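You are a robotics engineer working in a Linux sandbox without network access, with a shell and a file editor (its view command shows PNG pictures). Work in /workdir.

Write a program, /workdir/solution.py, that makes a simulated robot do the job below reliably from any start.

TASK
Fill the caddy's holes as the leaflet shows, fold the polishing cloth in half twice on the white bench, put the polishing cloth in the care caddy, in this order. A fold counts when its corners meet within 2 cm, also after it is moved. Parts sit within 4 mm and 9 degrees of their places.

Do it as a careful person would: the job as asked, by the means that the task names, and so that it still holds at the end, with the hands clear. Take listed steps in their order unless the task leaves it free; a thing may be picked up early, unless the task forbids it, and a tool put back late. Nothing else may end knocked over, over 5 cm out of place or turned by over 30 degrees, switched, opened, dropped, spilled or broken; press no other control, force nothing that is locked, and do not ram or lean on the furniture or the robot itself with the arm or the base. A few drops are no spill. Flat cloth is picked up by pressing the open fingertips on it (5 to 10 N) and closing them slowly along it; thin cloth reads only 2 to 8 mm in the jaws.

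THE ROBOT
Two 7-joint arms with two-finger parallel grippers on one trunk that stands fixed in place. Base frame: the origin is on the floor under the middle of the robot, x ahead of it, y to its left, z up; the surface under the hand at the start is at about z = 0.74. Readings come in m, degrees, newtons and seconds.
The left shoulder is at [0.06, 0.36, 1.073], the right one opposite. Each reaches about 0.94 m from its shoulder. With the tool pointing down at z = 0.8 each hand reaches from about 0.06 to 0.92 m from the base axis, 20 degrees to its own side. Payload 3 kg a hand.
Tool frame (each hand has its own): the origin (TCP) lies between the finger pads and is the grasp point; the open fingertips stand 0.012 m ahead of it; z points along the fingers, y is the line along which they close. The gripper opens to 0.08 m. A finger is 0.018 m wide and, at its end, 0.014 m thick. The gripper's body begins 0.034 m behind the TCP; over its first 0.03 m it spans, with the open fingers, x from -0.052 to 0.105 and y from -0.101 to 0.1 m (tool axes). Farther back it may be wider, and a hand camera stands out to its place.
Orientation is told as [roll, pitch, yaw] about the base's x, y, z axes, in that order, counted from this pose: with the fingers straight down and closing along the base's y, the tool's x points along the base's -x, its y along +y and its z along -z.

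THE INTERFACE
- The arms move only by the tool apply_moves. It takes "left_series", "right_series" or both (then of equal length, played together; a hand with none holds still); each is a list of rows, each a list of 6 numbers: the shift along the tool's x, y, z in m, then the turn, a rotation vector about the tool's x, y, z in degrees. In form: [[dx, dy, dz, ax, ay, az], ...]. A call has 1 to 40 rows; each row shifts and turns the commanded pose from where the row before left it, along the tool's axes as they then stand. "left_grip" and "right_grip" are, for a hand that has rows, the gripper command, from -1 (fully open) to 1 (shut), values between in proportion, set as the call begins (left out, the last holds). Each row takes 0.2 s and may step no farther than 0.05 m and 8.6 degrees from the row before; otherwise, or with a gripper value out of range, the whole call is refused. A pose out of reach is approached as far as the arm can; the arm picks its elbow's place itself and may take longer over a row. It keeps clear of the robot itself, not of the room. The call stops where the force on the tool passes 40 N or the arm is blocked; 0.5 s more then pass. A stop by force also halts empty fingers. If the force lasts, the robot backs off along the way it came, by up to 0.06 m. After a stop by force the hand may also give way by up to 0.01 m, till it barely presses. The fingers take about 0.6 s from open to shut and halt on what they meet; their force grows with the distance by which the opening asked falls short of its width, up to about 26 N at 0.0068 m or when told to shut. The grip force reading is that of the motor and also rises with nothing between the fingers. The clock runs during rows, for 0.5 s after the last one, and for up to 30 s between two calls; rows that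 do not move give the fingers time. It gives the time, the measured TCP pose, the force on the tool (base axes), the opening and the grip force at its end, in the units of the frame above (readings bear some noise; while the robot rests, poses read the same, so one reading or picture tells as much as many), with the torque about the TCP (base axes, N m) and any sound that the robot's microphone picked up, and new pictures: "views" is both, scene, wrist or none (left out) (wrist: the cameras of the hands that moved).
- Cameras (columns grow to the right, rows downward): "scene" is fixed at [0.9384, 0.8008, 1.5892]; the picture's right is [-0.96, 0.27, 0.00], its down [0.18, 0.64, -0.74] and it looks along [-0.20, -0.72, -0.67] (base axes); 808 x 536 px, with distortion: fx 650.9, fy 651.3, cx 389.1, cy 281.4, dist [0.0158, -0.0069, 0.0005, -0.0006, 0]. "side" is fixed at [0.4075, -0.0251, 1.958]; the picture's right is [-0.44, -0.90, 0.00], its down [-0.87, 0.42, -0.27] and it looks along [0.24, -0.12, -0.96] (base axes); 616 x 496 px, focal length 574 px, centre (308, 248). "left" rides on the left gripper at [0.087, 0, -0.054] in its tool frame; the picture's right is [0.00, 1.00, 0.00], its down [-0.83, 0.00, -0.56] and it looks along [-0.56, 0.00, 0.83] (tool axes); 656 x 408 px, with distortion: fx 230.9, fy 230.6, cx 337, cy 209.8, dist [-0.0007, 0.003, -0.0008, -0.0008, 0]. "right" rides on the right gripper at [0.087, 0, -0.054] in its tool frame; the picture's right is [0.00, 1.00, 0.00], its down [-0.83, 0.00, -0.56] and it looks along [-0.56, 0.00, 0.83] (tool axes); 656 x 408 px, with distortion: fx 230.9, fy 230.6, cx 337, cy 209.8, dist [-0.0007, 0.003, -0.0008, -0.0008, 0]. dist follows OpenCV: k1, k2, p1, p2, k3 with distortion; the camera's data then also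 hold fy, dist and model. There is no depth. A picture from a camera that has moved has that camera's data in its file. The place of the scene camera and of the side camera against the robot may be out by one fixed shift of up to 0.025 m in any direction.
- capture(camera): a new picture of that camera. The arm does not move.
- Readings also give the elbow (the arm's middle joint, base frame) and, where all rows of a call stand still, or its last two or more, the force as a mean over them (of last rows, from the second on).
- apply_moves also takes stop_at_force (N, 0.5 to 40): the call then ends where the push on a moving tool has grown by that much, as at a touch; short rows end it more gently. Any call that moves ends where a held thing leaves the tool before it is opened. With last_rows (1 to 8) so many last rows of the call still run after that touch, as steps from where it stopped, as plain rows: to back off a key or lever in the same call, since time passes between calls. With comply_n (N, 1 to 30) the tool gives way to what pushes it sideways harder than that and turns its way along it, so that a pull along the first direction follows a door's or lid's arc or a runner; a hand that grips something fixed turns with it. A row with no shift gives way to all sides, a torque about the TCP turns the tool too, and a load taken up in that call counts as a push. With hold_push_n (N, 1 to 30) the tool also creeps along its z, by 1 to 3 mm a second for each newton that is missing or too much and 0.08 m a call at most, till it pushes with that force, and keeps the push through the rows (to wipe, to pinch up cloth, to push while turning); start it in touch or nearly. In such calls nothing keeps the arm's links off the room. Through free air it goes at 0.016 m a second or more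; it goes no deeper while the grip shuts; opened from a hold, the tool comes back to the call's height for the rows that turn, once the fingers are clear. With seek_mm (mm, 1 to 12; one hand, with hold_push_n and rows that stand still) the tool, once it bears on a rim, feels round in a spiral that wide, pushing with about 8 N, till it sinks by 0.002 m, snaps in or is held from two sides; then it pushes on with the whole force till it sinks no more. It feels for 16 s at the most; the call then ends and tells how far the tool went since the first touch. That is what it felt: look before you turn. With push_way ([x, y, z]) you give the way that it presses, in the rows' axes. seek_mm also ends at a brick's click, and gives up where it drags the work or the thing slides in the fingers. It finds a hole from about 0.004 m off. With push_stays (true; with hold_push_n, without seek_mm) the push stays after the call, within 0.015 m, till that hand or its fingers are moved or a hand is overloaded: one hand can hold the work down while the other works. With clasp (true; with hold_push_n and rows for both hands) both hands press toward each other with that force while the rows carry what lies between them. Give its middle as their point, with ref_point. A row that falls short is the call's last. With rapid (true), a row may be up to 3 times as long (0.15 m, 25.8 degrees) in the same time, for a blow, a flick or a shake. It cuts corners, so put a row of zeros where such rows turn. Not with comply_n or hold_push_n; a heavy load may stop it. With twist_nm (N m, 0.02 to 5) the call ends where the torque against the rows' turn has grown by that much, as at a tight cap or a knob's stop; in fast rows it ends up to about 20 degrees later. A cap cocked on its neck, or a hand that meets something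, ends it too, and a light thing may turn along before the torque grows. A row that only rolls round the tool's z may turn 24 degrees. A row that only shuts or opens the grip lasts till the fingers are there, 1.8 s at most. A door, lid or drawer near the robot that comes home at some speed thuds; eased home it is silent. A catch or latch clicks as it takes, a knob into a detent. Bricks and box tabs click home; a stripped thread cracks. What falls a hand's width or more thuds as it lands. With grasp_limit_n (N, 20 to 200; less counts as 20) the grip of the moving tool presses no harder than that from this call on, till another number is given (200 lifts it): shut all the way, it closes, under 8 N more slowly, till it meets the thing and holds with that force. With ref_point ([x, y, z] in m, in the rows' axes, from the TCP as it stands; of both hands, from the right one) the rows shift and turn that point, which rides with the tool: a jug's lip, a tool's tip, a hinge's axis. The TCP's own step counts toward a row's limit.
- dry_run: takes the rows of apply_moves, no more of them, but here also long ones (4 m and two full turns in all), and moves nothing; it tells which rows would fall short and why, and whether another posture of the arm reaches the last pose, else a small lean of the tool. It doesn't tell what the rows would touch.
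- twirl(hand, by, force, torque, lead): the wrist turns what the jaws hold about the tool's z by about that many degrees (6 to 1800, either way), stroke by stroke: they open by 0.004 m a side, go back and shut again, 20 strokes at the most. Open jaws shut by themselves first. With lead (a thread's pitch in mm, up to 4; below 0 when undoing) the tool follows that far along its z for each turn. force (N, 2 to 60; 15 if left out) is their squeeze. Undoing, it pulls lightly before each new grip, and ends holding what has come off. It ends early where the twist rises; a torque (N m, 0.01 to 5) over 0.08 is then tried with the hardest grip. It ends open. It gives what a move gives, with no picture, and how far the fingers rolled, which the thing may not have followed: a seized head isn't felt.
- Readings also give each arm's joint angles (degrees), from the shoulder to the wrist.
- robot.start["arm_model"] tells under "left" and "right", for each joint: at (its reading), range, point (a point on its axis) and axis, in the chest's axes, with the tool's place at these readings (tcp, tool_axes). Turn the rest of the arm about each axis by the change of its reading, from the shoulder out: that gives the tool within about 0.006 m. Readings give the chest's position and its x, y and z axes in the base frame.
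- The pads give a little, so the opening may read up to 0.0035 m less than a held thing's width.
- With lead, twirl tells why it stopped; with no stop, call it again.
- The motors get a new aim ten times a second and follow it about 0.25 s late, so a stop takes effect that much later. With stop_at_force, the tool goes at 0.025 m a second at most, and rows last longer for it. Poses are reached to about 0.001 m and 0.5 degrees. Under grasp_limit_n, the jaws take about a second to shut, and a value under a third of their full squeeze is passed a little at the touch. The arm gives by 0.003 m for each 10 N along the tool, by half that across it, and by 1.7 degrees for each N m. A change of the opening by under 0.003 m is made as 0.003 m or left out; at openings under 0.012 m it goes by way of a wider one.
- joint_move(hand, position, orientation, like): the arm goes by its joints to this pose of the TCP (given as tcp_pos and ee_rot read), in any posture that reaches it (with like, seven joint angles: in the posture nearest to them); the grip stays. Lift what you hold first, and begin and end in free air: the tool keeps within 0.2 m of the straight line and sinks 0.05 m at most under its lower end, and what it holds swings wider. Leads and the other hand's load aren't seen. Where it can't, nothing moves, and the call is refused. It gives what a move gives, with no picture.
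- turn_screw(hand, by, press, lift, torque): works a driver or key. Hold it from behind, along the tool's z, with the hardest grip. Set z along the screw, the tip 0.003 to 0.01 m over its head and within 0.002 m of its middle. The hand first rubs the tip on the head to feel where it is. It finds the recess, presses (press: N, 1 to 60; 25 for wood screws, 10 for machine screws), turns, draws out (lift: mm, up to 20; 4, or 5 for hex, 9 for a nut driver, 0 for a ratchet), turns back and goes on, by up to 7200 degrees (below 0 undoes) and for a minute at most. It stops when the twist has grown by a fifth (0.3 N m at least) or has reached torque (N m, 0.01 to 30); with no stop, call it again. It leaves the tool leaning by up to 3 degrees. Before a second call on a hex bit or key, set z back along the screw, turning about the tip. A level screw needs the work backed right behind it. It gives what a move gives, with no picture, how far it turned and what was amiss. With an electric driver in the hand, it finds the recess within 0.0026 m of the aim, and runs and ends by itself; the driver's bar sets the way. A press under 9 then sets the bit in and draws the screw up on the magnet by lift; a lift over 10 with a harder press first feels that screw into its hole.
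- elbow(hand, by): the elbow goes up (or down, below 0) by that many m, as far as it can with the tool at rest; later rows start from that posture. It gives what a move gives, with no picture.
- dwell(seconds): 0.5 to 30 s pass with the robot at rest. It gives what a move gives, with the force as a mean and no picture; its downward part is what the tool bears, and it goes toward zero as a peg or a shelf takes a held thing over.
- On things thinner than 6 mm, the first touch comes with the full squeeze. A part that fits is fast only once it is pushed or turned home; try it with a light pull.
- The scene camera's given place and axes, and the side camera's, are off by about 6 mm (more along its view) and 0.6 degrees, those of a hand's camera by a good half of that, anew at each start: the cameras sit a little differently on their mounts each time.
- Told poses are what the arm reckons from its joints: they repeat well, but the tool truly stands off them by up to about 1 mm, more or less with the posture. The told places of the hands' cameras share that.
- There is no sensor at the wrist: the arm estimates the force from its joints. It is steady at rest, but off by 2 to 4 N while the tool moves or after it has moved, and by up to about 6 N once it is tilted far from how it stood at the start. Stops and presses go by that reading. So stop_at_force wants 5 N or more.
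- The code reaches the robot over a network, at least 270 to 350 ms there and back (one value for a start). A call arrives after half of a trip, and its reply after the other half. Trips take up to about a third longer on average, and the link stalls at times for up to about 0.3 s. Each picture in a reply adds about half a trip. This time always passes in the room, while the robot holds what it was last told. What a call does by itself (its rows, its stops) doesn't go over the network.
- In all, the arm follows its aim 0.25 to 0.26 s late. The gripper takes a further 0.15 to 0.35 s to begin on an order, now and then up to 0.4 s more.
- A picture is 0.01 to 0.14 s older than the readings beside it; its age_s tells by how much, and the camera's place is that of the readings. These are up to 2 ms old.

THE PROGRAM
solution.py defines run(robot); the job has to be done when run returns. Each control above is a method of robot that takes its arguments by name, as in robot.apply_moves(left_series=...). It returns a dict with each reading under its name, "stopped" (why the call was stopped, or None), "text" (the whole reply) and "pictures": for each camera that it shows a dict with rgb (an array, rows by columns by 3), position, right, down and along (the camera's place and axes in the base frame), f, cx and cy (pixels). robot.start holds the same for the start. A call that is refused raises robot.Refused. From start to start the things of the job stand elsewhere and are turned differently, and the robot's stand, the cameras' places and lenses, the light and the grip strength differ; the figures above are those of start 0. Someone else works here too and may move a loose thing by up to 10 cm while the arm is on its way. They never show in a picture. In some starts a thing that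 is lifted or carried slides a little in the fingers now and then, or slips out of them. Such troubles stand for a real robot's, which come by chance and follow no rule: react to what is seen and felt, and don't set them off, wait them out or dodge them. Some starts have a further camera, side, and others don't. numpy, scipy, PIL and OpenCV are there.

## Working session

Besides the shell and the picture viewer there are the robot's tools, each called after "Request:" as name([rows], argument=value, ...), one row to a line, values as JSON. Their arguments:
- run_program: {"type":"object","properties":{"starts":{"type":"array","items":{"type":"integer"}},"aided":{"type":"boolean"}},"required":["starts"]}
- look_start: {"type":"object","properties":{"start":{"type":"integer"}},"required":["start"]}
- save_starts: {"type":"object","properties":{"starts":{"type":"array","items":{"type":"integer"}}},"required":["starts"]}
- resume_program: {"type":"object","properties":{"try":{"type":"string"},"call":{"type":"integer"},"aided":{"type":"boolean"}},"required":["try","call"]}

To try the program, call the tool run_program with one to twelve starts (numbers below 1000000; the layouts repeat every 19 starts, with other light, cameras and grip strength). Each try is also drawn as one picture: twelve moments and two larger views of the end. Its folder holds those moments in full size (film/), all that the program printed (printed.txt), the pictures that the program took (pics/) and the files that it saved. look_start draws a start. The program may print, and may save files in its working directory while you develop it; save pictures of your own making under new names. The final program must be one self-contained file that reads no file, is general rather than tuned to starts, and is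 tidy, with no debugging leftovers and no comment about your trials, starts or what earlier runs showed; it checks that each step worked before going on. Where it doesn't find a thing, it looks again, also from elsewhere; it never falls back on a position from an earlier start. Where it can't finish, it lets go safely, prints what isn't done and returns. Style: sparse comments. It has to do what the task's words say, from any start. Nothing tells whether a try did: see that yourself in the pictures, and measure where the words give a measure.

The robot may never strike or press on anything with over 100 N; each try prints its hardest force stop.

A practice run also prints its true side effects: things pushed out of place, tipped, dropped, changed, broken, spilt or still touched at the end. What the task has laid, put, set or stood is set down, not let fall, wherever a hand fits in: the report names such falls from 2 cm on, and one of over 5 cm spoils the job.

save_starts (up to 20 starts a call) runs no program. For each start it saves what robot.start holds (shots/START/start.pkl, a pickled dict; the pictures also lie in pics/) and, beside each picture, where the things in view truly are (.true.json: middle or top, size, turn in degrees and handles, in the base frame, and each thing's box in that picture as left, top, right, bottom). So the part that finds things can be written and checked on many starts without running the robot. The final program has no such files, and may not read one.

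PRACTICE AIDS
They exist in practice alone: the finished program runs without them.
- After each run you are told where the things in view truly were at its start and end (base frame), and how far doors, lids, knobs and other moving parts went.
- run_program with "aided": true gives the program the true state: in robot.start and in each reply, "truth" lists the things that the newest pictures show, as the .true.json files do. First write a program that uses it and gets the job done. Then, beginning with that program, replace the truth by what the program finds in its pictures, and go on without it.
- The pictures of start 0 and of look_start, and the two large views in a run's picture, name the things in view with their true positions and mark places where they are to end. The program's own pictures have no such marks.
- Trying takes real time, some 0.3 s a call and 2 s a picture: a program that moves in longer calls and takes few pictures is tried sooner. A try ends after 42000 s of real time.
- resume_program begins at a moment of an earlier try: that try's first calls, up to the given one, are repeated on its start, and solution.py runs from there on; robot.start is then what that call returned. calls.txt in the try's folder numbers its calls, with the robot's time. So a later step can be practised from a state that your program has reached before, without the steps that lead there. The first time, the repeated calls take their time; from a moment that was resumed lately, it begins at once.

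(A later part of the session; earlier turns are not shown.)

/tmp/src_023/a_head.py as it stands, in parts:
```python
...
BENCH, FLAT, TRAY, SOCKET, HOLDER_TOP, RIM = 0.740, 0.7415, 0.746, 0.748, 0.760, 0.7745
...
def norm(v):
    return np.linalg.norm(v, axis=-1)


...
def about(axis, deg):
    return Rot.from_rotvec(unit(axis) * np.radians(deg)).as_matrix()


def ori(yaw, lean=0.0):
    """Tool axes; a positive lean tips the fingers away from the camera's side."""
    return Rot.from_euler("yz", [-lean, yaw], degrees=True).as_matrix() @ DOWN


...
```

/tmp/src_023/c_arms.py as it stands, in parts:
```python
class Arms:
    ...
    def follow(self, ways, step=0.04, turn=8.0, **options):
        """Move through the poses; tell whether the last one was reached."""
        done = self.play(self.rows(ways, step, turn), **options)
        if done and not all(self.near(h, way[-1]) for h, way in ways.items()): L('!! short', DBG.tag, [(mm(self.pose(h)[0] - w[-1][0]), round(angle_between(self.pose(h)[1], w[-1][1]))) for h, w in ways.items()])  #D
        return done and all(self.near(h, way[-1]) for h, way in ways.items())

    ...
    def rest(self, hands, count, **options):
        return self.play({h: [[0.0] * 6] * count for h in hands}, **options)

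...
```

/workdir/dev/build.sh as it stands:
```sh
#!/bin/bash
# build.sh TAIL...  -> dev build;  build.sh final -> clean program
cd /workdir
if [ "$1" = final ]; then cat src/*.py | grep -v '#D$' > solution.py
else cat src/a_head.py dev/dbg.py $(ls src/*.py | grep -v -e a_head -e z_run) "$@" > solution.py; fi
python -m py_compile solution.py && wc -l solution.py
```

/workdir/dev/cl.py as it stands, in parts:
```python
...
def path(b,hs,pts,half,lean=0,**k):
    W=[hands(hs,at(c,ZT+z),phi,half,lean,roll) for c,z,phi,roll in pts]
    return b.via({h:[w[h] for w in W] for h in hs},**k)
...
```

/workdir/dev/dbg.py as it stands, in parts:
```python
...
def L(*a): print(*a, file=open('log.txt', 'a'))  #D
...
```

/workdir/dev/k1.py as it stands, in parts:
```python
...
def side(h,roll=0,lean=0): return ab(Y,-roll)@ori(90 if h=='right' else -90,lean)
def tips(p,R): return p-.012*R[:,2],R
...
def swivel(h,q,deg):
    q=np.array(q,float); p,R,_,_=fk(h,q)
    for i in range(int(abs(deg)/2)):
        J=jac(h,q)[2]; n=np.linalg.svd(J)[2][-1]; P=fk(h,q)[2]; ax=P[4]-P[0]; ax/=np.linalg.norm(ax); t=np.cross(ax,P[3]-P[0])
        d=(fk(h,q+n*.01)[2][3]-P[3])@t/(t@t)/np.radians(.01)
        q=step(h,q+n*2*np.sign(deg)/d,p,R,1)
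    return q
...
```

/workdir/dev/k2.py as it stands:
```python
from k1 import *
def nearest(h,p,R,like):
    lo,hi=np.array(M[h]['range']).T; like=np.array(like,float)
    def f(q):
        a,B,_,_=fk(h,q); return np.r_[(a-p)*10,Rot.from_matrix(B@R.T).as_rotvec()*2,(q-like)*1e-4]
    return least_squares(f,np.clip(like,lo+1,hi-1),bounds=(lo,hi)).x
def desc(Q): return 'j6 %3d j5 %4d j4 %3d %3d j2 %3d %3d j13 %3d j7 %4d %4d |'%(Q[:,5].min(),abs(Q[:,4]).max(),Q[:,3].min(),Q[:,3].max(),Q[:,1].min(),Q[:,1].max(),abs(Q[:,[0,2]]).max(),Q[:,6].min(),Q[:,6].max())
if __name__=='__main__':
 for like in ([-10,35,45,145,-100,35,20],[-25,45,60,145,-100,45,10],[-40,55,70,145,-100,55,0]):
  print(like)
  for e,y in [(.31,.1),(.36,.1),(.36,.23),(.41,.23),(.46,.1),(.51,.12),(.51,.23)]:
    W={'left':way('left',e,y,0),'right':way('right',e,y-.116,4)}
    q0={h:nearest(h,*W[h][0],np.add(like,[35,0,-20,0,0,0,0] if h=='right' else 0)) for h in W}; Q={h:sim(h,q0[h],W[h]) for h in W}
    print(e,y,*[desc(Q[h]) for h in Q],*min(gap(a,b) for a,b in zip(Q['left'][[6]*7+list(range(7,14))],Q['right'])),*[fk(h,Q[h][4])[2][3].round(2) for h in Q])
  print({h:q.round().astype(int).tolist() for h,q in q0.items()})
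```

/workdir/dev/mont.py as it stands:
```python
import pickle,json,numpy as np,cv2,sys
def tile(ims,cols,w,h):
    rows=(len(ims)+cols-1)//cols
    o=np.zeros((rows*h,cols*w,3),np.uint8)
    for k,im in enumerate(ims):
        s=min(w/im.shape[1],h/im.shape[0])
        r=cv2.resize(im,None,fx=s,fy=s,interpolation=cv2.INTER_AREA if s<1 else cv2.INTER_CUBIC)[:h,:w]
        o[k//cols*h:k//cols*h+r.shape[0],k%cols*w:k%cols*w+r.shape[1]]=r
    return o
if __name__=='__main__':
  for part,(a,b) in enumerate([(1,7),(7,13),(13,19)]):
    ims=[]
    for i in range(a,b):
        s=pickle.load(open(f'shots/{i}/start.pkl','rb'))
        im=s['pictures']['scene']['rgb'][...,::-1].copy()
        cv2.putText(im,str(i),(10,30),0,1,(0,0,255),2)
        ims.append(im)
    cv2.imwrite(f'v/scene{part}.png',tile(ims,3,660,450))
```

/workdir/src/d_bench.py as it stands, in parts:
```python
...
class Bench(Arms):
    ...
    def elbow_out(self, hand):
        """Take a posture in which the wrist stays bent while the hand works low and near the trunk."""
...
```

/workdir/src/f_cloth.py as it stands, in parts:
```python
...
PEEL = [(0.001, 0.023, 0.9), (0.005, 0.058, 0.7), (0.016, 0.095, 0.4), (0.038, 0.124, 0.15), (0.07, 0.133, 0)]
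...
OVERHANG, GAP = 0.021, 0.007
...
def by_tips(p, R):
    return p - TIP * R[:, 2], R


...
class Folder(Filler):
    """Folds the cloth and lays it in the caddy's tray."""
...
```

```bash
cd /workdir; sed -n 1,211p src/b2_parts.py
```

```text
def side_frame(view, feet, axes):
    eye = view.place()[0] - feet
    toward = unit(eye - (eye * axes).sum(-1, keepdims=True) * axes)
    return eye, toward, np.cross(axes, toward)


def colour_fit(view, name, feet, axes):
    """How well the colours match a part at each pose (foot, axis), and the share of it in view."""
    marks = []
    for lo, hi, r, colour in KINDS[name].bands:
        pale = colour in ("label", "white", "grey")
        for h in np.linspace(lo, hi, 5 if hi - lo > 30 else 3)[1:-1]:
            for side in (-1, 1):
                marks.append((h, 0.82 * r, 0.57 * r * side, colour, 0.35 if pale else 1.0))
                marks += [] if pale else [(h, 0, (1.15 * r + 4) * side, colour, -0.6)]
    marks += [(hi, 0.4 * r * side, 0, colour, 0.7 if pale else 2.0) for side in (-1, 1)]
    h, front, aside, colours, weight = (np.array(column) for column in zip(*marks))
    eye, toward, across = side_frame(view, feet, axes)
    uv = view.project(feet[:, None] + np.c_[h, front, aside] / 1000 @ np.stack([axes, toward, across], 1))
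    facing = (unit(eye - axes * hi / 2000) * axes).sum(1, keepdims=True)
    weight = weight * np.where(h == hi, np.maximum(facing, 0) ** 3, np.minimum(3 * (1 - facing ** 2) + 0.1, 1))
    match = sum((sample(view.like(c), uv[:, colours == c]) * weight[:, colours == c]).sum(1) for c in set(colours))
    share = np.maximum(weight, 0)
    return match / share.sum(1), (view.sees(uv) * share).sum(1) / share.sum(1)


def outline_fit(view, name, feet, axes, blur):
    """Contrast across the part's outline and band edges; blur is the half step in pixels."""
    bands = KINDS[name].bands
    eye, toward, across = side_frame(view, feet, axes)
    along = (eye * axes).sum(-1)
    total = count = 0
    for lo, hi, r, colour in bands:
        r, last = r / 1000, hi == bands[-1][1]
        cos = np.minimum(r / np.maximum((eye * toward).sum(-1), 1e-6), 1)[:, None]
        points, ways = [], []
        for side in (-1, 1):
            out = toward * cos + side * across * np.sqrt(1 - cos ** 2)
            for h in np.linspace(lo, hi, 2 + max(2, int(hi - lo) // 8))[1:-1]:
                points.append(feet + axes * h / 1000 + out * r)
                ways.append(out)
        for h, sign in ((lo, -1), (hi, 1)):
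            open_end = (last if sign > 0 else lo == 0) & (sign * (along - h / 1000) > 0)
            if len(bands) > 2 and h == bands[2][1]:
                continue
            for turn in np.linspace(-1.1, 1.1, 7):
                out = np.where(open_end[:, None], -1, 1) * toward * np.cos(turn) + across * np.sin(turn)
                points.append(feet + axes * h / 1000 + out * r)
                ways.append(np.where(open_end[:, None], out, sign * axes))
        points, ways = np.stack(points, 1), np.stack(ways, 1)
        uv = view.project(points)
        step = unit(view.project(points + ways * 0.001) - uv) * blur
        contrast = norm(sample(view.rgb, uv + step) - sample(view.rgb, uv - step))
        inside = sample(view.like(colour), uv - step * (1 + 1 / blur))
        total = total + (contrast / (contrast + 0.4) * np.sqrt(inside) * view.sees(uv + step)).sum(1)
        count += uv.shape[1]
    return total / count


def climb(score, start, spread, rounds=7, count=120):
    """Seek the best score near the start by ever narrower random tries."""
    rng = np.random.default_rng(0)
    best, scale = np.array(start, float), 1.0
    for _ in range(rounds):
        tries = best + rng.normal(size=(count, len(best))) * spread * scale
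        tries[0] = best
        scores = score(tries, scale)
        best, scale = tries[np.argsort(scores)[-max(3, count // 20):]].mean(0), scale * 0.6
    return best


def agreement(views, name, feet, axes, outlined=True):
    match, seen = np.sum([colour_fit(v, name, feet, axes) for v in views], 0)
    if outlined:
        match = 0.5 * match + sum(outline_fit(v, name, feet, axes, 1.5) for v in views)
    return match / (seen + 0.3)


def refine_part(views, name, foot, axis, within=0.004):
    """Best pose near the given one, and how well it agrees with the views."""
    upright = axis[2] > 0.99
    half = height(name) / 2
    side = X if upright else unit(np.cross(Z, axis))

    def poses(x):
        if upright:
            return np.c_[x, np.full(len(x), foot[2])], np.tile(Z, (len(x), 1))
        axes = unit(axis + (side * x[:, 3:4] + np.cross(axis, side) * x[:, 4:5]) / half)
        return x[:, :3] - axes * half, axes

    def score(x, scale):
        feet, axes = poses(x)
        sunk = np.maximum(BENCH + radius(name) * norm(axes[:, :2]) - np.minimum(feet[:, 2], (feet + axes * half)[:, 2]), 0)
        return sum(outline_fit(v, name, feet, axes, max(1.0, 0.7 * within * scale * v.f[0] / norm(v.given - foot)))
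                   + 0.2 * scale * colour_fit(v, name, feet, axes)[0] for v in views) - 50 * sunk

    start = foot[:2] if upright else np.r_[foot + axis * half, 0, 0]
    feet, axes = poses(climb(score, start, within, *((7, 60) if upright else (9, 250)))[None])
    quality = agreement(views, name, feet, axes)[0]
    axis = unit(at(axes[0], 0)) if abs(axes[0, 2]) < 0.14 else axes[0]
    return feet[0] + (axes[0] - axis) * half, axis, quality


def held_pose(view, name, foot, axis):
    """Pose of a part that may have slid or swung between the pads."""
    tcp, R = view.tool
    tries = grid(np.arange(-0.006, 0.034, 0.001), np.arange(-50, 51) * 0.02).reshape(-1, 2)
    swing = Rot.from_rotvec(R[:, 1] * tries[:, 1:])
    feet, axes = tcp + swing.apply(foot - tcp - axis * tries[:, :1]), swing.apply(axis)
    score = outline_fit(view, name, feet, axes, 2.0) + 0.5 * colour_fit(view, name, feet, axes)[0]
    i = (score - 0.033 * np.log1p(((tries / [0.002, 0.015]) ** 2).sum(1))).argmax()
    DBG.held = (mm(tries[i, 0]), round(np.degrees(tries[i, 1]), 1), 0, round(float(score[i]), 2), round(float(score[norm(tries).argmin()]), 2))  #D
    return feet[i], axes[i]


def seek_part(views, name, box, lying=False, taken=np.zeros((0, 4))):
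    """Best pose of a part within the box (x0, x1, y0, y1) that is not inside the taken balls."""
    step = 0.006 if lying else 0.004
    spots = grid(np.arange(box[0], box[1], step), np.arange(box[2], box[3], step), [0.0]).reshape(-1, 3)
    lo, hi, _, colour = KINDS[name].bands[int(name == "marker")]
    band = (lo + hi) / 2000
    if lying:
        levels = [spots + Z * (BENCH + radius(name) + dz) for dz in (0.0, 0.012, 0.03)]
        middles = np.vstack([s[np.argsort(from_above(views, lambda v: v.like(colour), s)[0])[-120:]] for s in levels])
        ways = unit(np.vstack([heading(np.arange(0, 360, 10.0)) + Z * rise for rise in (0, -0.28, 0.28)]))
        axes = np.tile(ways, (len(middles), 1))
        feet = np.repeat(middles, len(ways), 0) - axes * band
        keep = np.minimum(feet[:, 2], feet[:, 2] + axes[:, 2] * height(name)) > BENCH + radius(name) - 0.008
    else:
        feet = spots + Z * (TRAY if name in ("marker", "brush") else BENCH)
        axes = np.tile(Z, (len(feet), 1))
        keep = from_above(views, lambda v: v.like(colour), feet + Z * band)[0] > 0.1
    for ball in taken:
        keep &= norm(feet + axes * band - ball[:3]) > ball[3] + 0.005
    feet, axes = feet[keep], axes[keep]
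    if not len(feet):
        return None, None, 0.0
    best = np.argsort(agreement(views, name, feet, axes, outlined=False))[-1500:]
    feet, axes = feet[best], axes[best]
    scores = agreement(views, name, feet, axes)
    found = []
    for _ in range(4):
        i = scores.argmax()
        found.append(refine_part(views, name, feet[i], axes[i], step * 0.8))
        scores[(norm(feet - feet[i]) < 0.02) & (axes @ axes[i] > 0.9)] = -1
    DBG.alt = sorted(round(float(f[2]), 2) for f in found)  #D
    return max(found, key=lambda f: f[2])


def part_balls(name, foot, axis):
    return np.array([[*(foot + axis * h / 1000), r / 1000] for lo, hi, r, _ in KINDS[name].bands
                     for h in np.linspace(lo + min(r, 4), hi - 0.6 * r, 1 + int((hi - lo) / 8))])


def slab_balls(middle, a, b, r=0.002):
    u, v = (np.linspace(-1, 1, int(norm(side) / 0.007) + 2) for side in (a, b))
    points = middle + grid(u, v).reshape(-1, 2) @ [a, b]
    return np.c_[points, np.full(len(points), r)]


def find_leaflet(views):
    """Balls covering the leaflet's sloping face, from features matched between the views."""
    sift, matcher, marks, points = cv2.SIFT_create(contrastThreshold=0.02), cv2.BFMatcher(), [], []
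    for view in views:
        grey = np.uint8(np.clip(view.rgb.mean(2) * 170, 0, 255))
        keys, codes = sift.detectAndCompute(grey, np.uint8(view.free))
        marks.append((view.place()[0], view.rays(np.array([k.pt for k in keys])), codes))
    for i, (a, rays_a, codes_a) in enumerate(marks):
        for b, rays_b, codes_b in marks[:i]:
            for m, second in matcher.knnMatch(codes_a, codes_b, k=2):
                u, v = rays_a[m.queryIdx], rays_b[m.trainIdx]
                if m.distance < 0.85 * second.distance and u @ v < 0.995:
                    s, t = np.linalg.lstsq(np.c_[u, -v], b - a, rcond=None)[0]
                    if min(s, t) > 0.05 and norm(a + s * u - b - t * v) < 0.003:
                        points.append(a + s * u)
    points = np.reshape(points, (-1, 3))
    points = points[(abs(points - [0.95, 0, 0.885]) < [0.3, 0.55, 0.125]).all(1)]
    best = []
    for yaw in np.arange(-30, 30.1, 1.0):
        feet = points @ heading(yaw) - (points[:, 2] - BENCH) * LEAFLET_SLOPE
        for foot in feet:
            best = max(best, points[abs(feet - foot) < 0.004], key=len)
            if len(best) == (abs(feet - foot) < 0.004).sum():
                ahead, offset = heading(yaw), foot
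    if len(best) < 12:
        return None
    left = np.cross(Z, ahead)
    lo, hi = np.percentile(best @ left, [3, 97])
    DBG.leaf = (len(best), len(points), bearing(ahead), ahead * offset + left * (lo + hi) / 2, hi - lo, np.linalg.lstsq(np.c_[best[:, 2], best @ left, np.ones(len(best))], best @ ahead, rcond=None)[0][0])  #D
    rise = (ahead * LEAFLET_SLOPE + Z) * 0.1325
    return slab_balls(at(ahead * offset + left * (lo + hi) / 2, BENCH) + rise, rise, left * max(0.43 - (hi - lo) / 2, 0.23), 0.004)


def find_edge(views, around):
    """x of the white bench's near edge."""
    xs, ys = np.arange(0.17, 0.66, 0.001), np.arange(-0.25, 0.25, 0.01) + around
    points, found = grid(xs, ys, [BENCH])[:, :, 0], []
    for view in views:
        uv = view.project(points)
        light = sample(view.rgb, uv).min(2)
        step = np.roll(light, -2, 0) - np.roll(light, 2, 0)
        lit = ndimage.minimum_filter1d(sample(view.like("white"), uv), 9, axis=0)
        for j, y in enumerate(ys):
            peaks = np.flatnonzero((step[:, j] > 0.15) & (np.roll(lit[:, j], -9) > 0.4) & np.roll(view.sees(uv[:, j]), 6)
                                   & (step[:, j] == ndimage.maximum_filter1d(step[:, j], 11)))
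            found += [(xs[i - 4:i + 5] @ step[i - 4:i + 5, j] / step[i - 4:i + 5, j].sum(), y) for i in peaks if 4 < i < len(xs) - 12]
    found = np.reshape(found, (-1, 2))
    close = max((found[abs(found[:, 0] - x) < 0.004] for x in found[:, 0]), key=len, default=[])
    return np.median(close[:, 0]) if len(close) >= 12 else None
```

```bash
cd /workdir; cat > dev/k4.py <<'E'
from k2 import *
def pose(h,e,y,lean,roll,o,z,w=.08):
    R=side(h,roll,lean); a=R[:,1]*np.sign(R[0,1]); return tips(np.array([e-.007-o,y,.7415+z])+a*w/2,R)
def family(h,p,R,q0):
    q=nearest(h,p,R,q0); out=[]
    for sg in (1,-1):
        x=q
        for i in range(22):
            x=swivel(h,x,4*sg); out.append((sg*(i+1),x))
    return [x for k,x in sorted(out,key=lambda a:a[0])]
def at_j4(h,p,R,lim=153.5):
    F=[q for q in family(h,p,R,[-45,55,62,152,-132,52,35]) if np.linalg.norm(fk(h,q)[0]-p)<.002 and q[4]<-60 and q[1]<70]
    ok=[q for q in F if q[3]<=lim]
    return max(ok,key=lambda q:q[1]).round().astype(int) if ok else None
if __name__=='__main__':
    for e,y in [(.36,.106),(.36,.131),(.41,.222),(.36,.184),(.31,.11),(.36,.22),(.31,.07)]:
        print(e,y,*['r%d l%d %s |'%(roll,lean,at_j4('left',*pose('left',e,y,lean,roll,.03,.04))) for roll,lean in ((28,5),(20,5),(28,-8),(20,-8))])
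    for q in family('left',*pose('left',.36,.184,5,28,.03,.04),[-45,55,62,152,-132,52,35])[::2]: print(q.round().astype(int),fk('left',q)[2][3].round(2))
E
cd dev; time python k4.py
```

```text
0.36 0.106 r28 l5 [  98   24  -52  143 -159    0  119] | r20 l5 [ -28   23   58  153 -108   24   38] | r28 l-8 None | r20 l-8 [ -45   67   79  153 -106   79   22] |
0.36 0.131 r28 l5 [  96   21  -52  146 -162    3  119] | r20 l5 [  74   19  -34  142 -164   -4  117] | r28 l-8 None | r20 l-8 None |
0.41 0.222 r28 l5 [ -24   13   37  153 -145   14   64] | r20 l5 [ -44   21   50  153 -122   13   31] | r28 l-8 [  91   30  -58  143 -164   -3  118] | r20 l-8 [  81   28  -61  145 -124  -10   63] |
0.36 0.184 r28 l5 [  87   14  -52  153 -163    8  110] | r20 l5 [  59   14  -28  148 -164    0  107] | r28 l-8 [ 107   33  -64  146 -157   -7  119] | r20 l-8 None |
0.31 0.11 r28 l5 [ 114   23  -61  150 -153    1  119] | r20 l5 [  93   20  -45  145 -159   -4  119] | r28 l-8 None | r20 l-8 None |
0.36 0.22 r28 l5 None | r20 l5 [  31   10   -9  152 -159    3   90] | r28 l-8 [ 105   29  -65  150 -161   -2  119] | r20 l-8 [  89   26  -55  145 -164   -8  116] |
0.31 0.07 r28 l5 [ 115   28  -59  143 -148   -3  119] | r20 l5 [  97   24  -45  139 -156   -8  119] | r28 l-8 None | r20 l-8 [ -36   69   80  153 -103   83   30] |
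[ -93   99   58  173 -150   90  -13] [0.11 0.67 0.98]
[ -92   99   59  173 -149   89  -11] [0.12 0.67 0.98]
[ -91   99   60  173 -148   88  -10] [0.13 0.67 0.98]
[ -90   99   61  173 -147   87   -9] [0.13 0.67 0.98]
[ -87   95   64  172 -144   84   -5] [0.15 0.67 1.01]
[ -84   88   68  171 -140   79    1] [0.17 0.67 1.05]
[ -81   81   70  170 -137   74    5] [0.19 0.66 1.09]
[ -78   74   73  169 -134   69   10] [0.2  0.65 1.14]
[ -76   67   75  169 -132   64   15] [0.21 0.63 1.18]
[ -73   60   76  168 -130   58   20] [0.22 0.61 1.21]
[ -71   52   77  167 -129   53   25] [0.22 0.58 1.25]
[ -66   41   77  165 -128   44   32] [0.22 0.53 1.3 ]
[ -63   34   77  164 -128   38   38] [0.22 0.5  1.32]
[ -59   27   75  163 -129   32   44] [0.21 0.46 1.35]
[ -52   20   71  162 -131   27   51] [0.2  0.42 1.36]
[ -41   14   62  160 -134   22   59] [0.19 0.38 1.37]
[ -17    8   41  159 -139   17   68] [0.18 0.34 1.38]
[  35    7   -7  157 -145   13   81] [0.16 0.3  1.38]
[  78   11  -45  154 -156    9  100] [0.14 0.26 1.37]
[  90   15  -53  153 -164    7  115] [0.13 0.23 1.37]
[  92   16  -55  153 -164    7  119] [0.12 0.23 1.36]
[  93   16  -55  153 -164    7  119] [0.12 0.22 1.36]
real	0m6.445s
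user	0m6.589s
sys	0m0.044s
```

```bash
cd /workdir/dev; cat > /tmp/t.py <<'E'
import sys; sys.path.insert(0,'/workdir/dev')
from k4 import *
def j4(p,R):
    lo,hi=np.array(M['left']['range']).T
    def f(q):
        a,B,_,_=fk('left',q); return np.r_[(a-p)*10,Rot.from_matrix(B@R.T).as_rotvec()*2,(q[1]-55)*.01]
    q=least_squares(f,[-45,55,62,152,-132,52,35],bounds=(lo,hi+[0,0,0,20,0,0,0])).x; return int(q[3])
for e,y in [(.36,.106),(.36,.131),(.41,.222),(.36,.184),(.31,.11),(.36,.22),(.31,.07)]:
    print(e,y,*['r%d l%d %s |'%(roll,lean,[j4(*pose('left',e,y,lean,roll,o,z)) for o,z in((0,.17),(.03,.04),(.03,-.005),(.022,-.025),(0,.003))]) for roll,lean in ((28,5),(20,5),(20,0),(16,0))])
E
python /tmp/t.py
```

```text
0.36 0.106 r28 l5 [159, 159, 155, 153, 152] | r20 l5 [156, 156, 152, 149, 149] | r20 l0 [154, 155, 151, 149, 148] | r16 l0 [153, 153, 150, 147, 147] |
0.36 0.131 r28 l5 [162, 162, 158, 155, 155] | r20 l5 [159, 159, 155, 152, 152] | r20 l0 [157, 158, 154, 151, 151] | r16 l0 [156, 156, 153, 150, 150] |
0.41 0.222 r28 l5 [163, 162, 158, 154, 154] | r20 l5 [159, 158, 154, 151, 151] | r20 l0 [158, 159, 155, 152, 151] | r16 l0 [156, 157, 153, 150, 149] |
0.36 0.184 r28 l5 [168, 167, 163, 159, 159] | r20 l5 [164, 163, 159, 156, 156] | r20 l0 [163, 163, 159, 156, 156] | r16 l0 [161, 161, 158, 154, 154] |
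0.31 0.11 r28 l5 [166, 165, 161, 159, 159] | r20 l5 [163, 162, 158, 156, 156] | r20 l0 [161, 161, 157, 155, 155] | r16 l0 [160, 159, 156, 153, 153] |
0.36 0.22 r28 l5 [171, 169, 165, 162, 161] | r20 l5 [167, 166, 162, 158, 158] | r20 l0 [166, 166, 162, 159, 158] | r16 l0 [164, 164, 160, 157, 157] |
0.31 0.07 r28 l5 [160, 160, 156, 154, 154] | r20 l5 [158, 157, 154, 151, 151] | r20 l0 [155, 156, 152, 150, 150] | r16 l0 [154, 154, 151, 149, 149] |
```

```bash
cd /workdir; python dev/tags.py v/a.png 3 560 024 "to scoop:left:0,to scoop:right:0,scoop:left:0" 409 414 402
```

```text
(no output)
```

View /workdir/v/a.png

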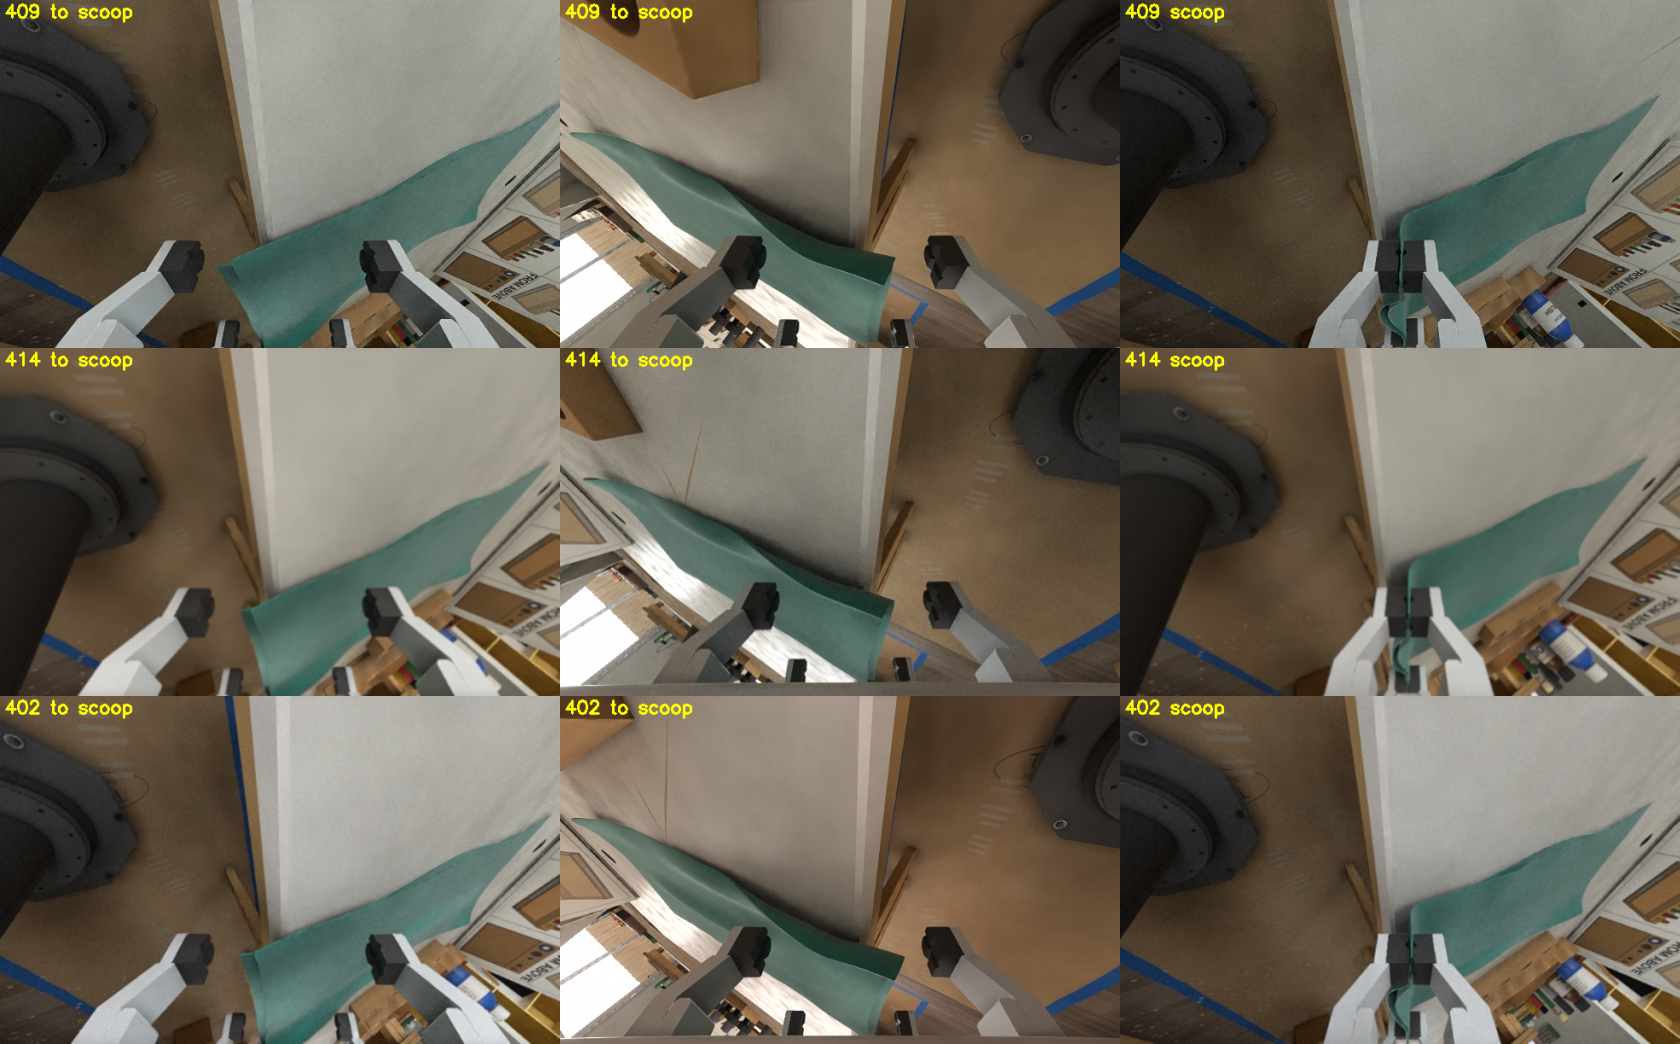

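```bash
cd /workdir; cat > dev/e18.py <<'E'


def run(robot):
    try:
        no = int(os.getcwd().split('start')[-1]); k = (no - 16) // 19 % 12
        e, y = [(.36, .22), (.36, .184), (.36, .2)][k % 3]; roll, lean, how = [(28, 5, 'low'), (20, 0, 'low'), (20, 0, 'fast'), (28, 5, 'elbow')][k // 3]
        L({'g': (e, y, roll, lean, how)})
        job = Folder(robot); h = 'left'
        def turn(r): return about(Y, -r) @ ori(-90, lean)
        def stand(out, z, opening=0.08, r=roll):
            R = turn(r); return by_tips(np.array([e - GAP - out, y, FLAT + z]) + R[:, 1] * np.sign(R[0, 1]) * opening / 2, R)
        def say(t): L('##', t, np.round(job.reading['left_joint angles']).astype(int).tolist(), np.round(job.reading['left_elbow'], 2).tolist(), job.reading['clock'], job.reading['stopped'])
        def go(t, *w, **o): job.follow({h: list(w)}, **o); say(t)
        job.elbow_out(h); say('ready')
        if how == 'fast':
            go('in', stand(-.08, .1, r=0), stand(0, .03, r=8), stand(.025, .015), stand(.025, -.02), step=.04)
        else:
            go('far', stand(-.08, .1, r=0)); go('over', stand(0, .03, r=8), step=.025, turn=5); go('out', stand(.028, .015), step=.025, turn=5); go('low', stand(.024, -.02), step=.025)
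        if how == 'elbow': job.reading = robot.elbow(hand=h, by=-.12); say('elbow')
        go('under', stand(0, -.02), stand(0, .003), step=.005)
        go('shut', stand(0, .003, 0), step=.004)
        job.rest([h], 10); say('rest')
        if how == 'elbow': job.reading = robot.elbow(hand=h, by=-.12); say('elbow')
        s = np.array([e - GAP, y, FLAT])
        for u, z, r in PEEL: go('peel', by_tips(s + X * u + Z * z, turn(r * roll)), step=.02)
        go('land', by_tips(s + X * .16 + Z * .25, turn(0)))
    except Exception: L('!! crash', traceback.format_exc())
E
dev/build.sh dev/e18.py; python -c "print([16+19*(24+k) for k in range(12)])"
```

```text
1361 solution.py
[472, 491, 510, 529, 548, 567, 586, 605, 624, 643, 662, 681]
```

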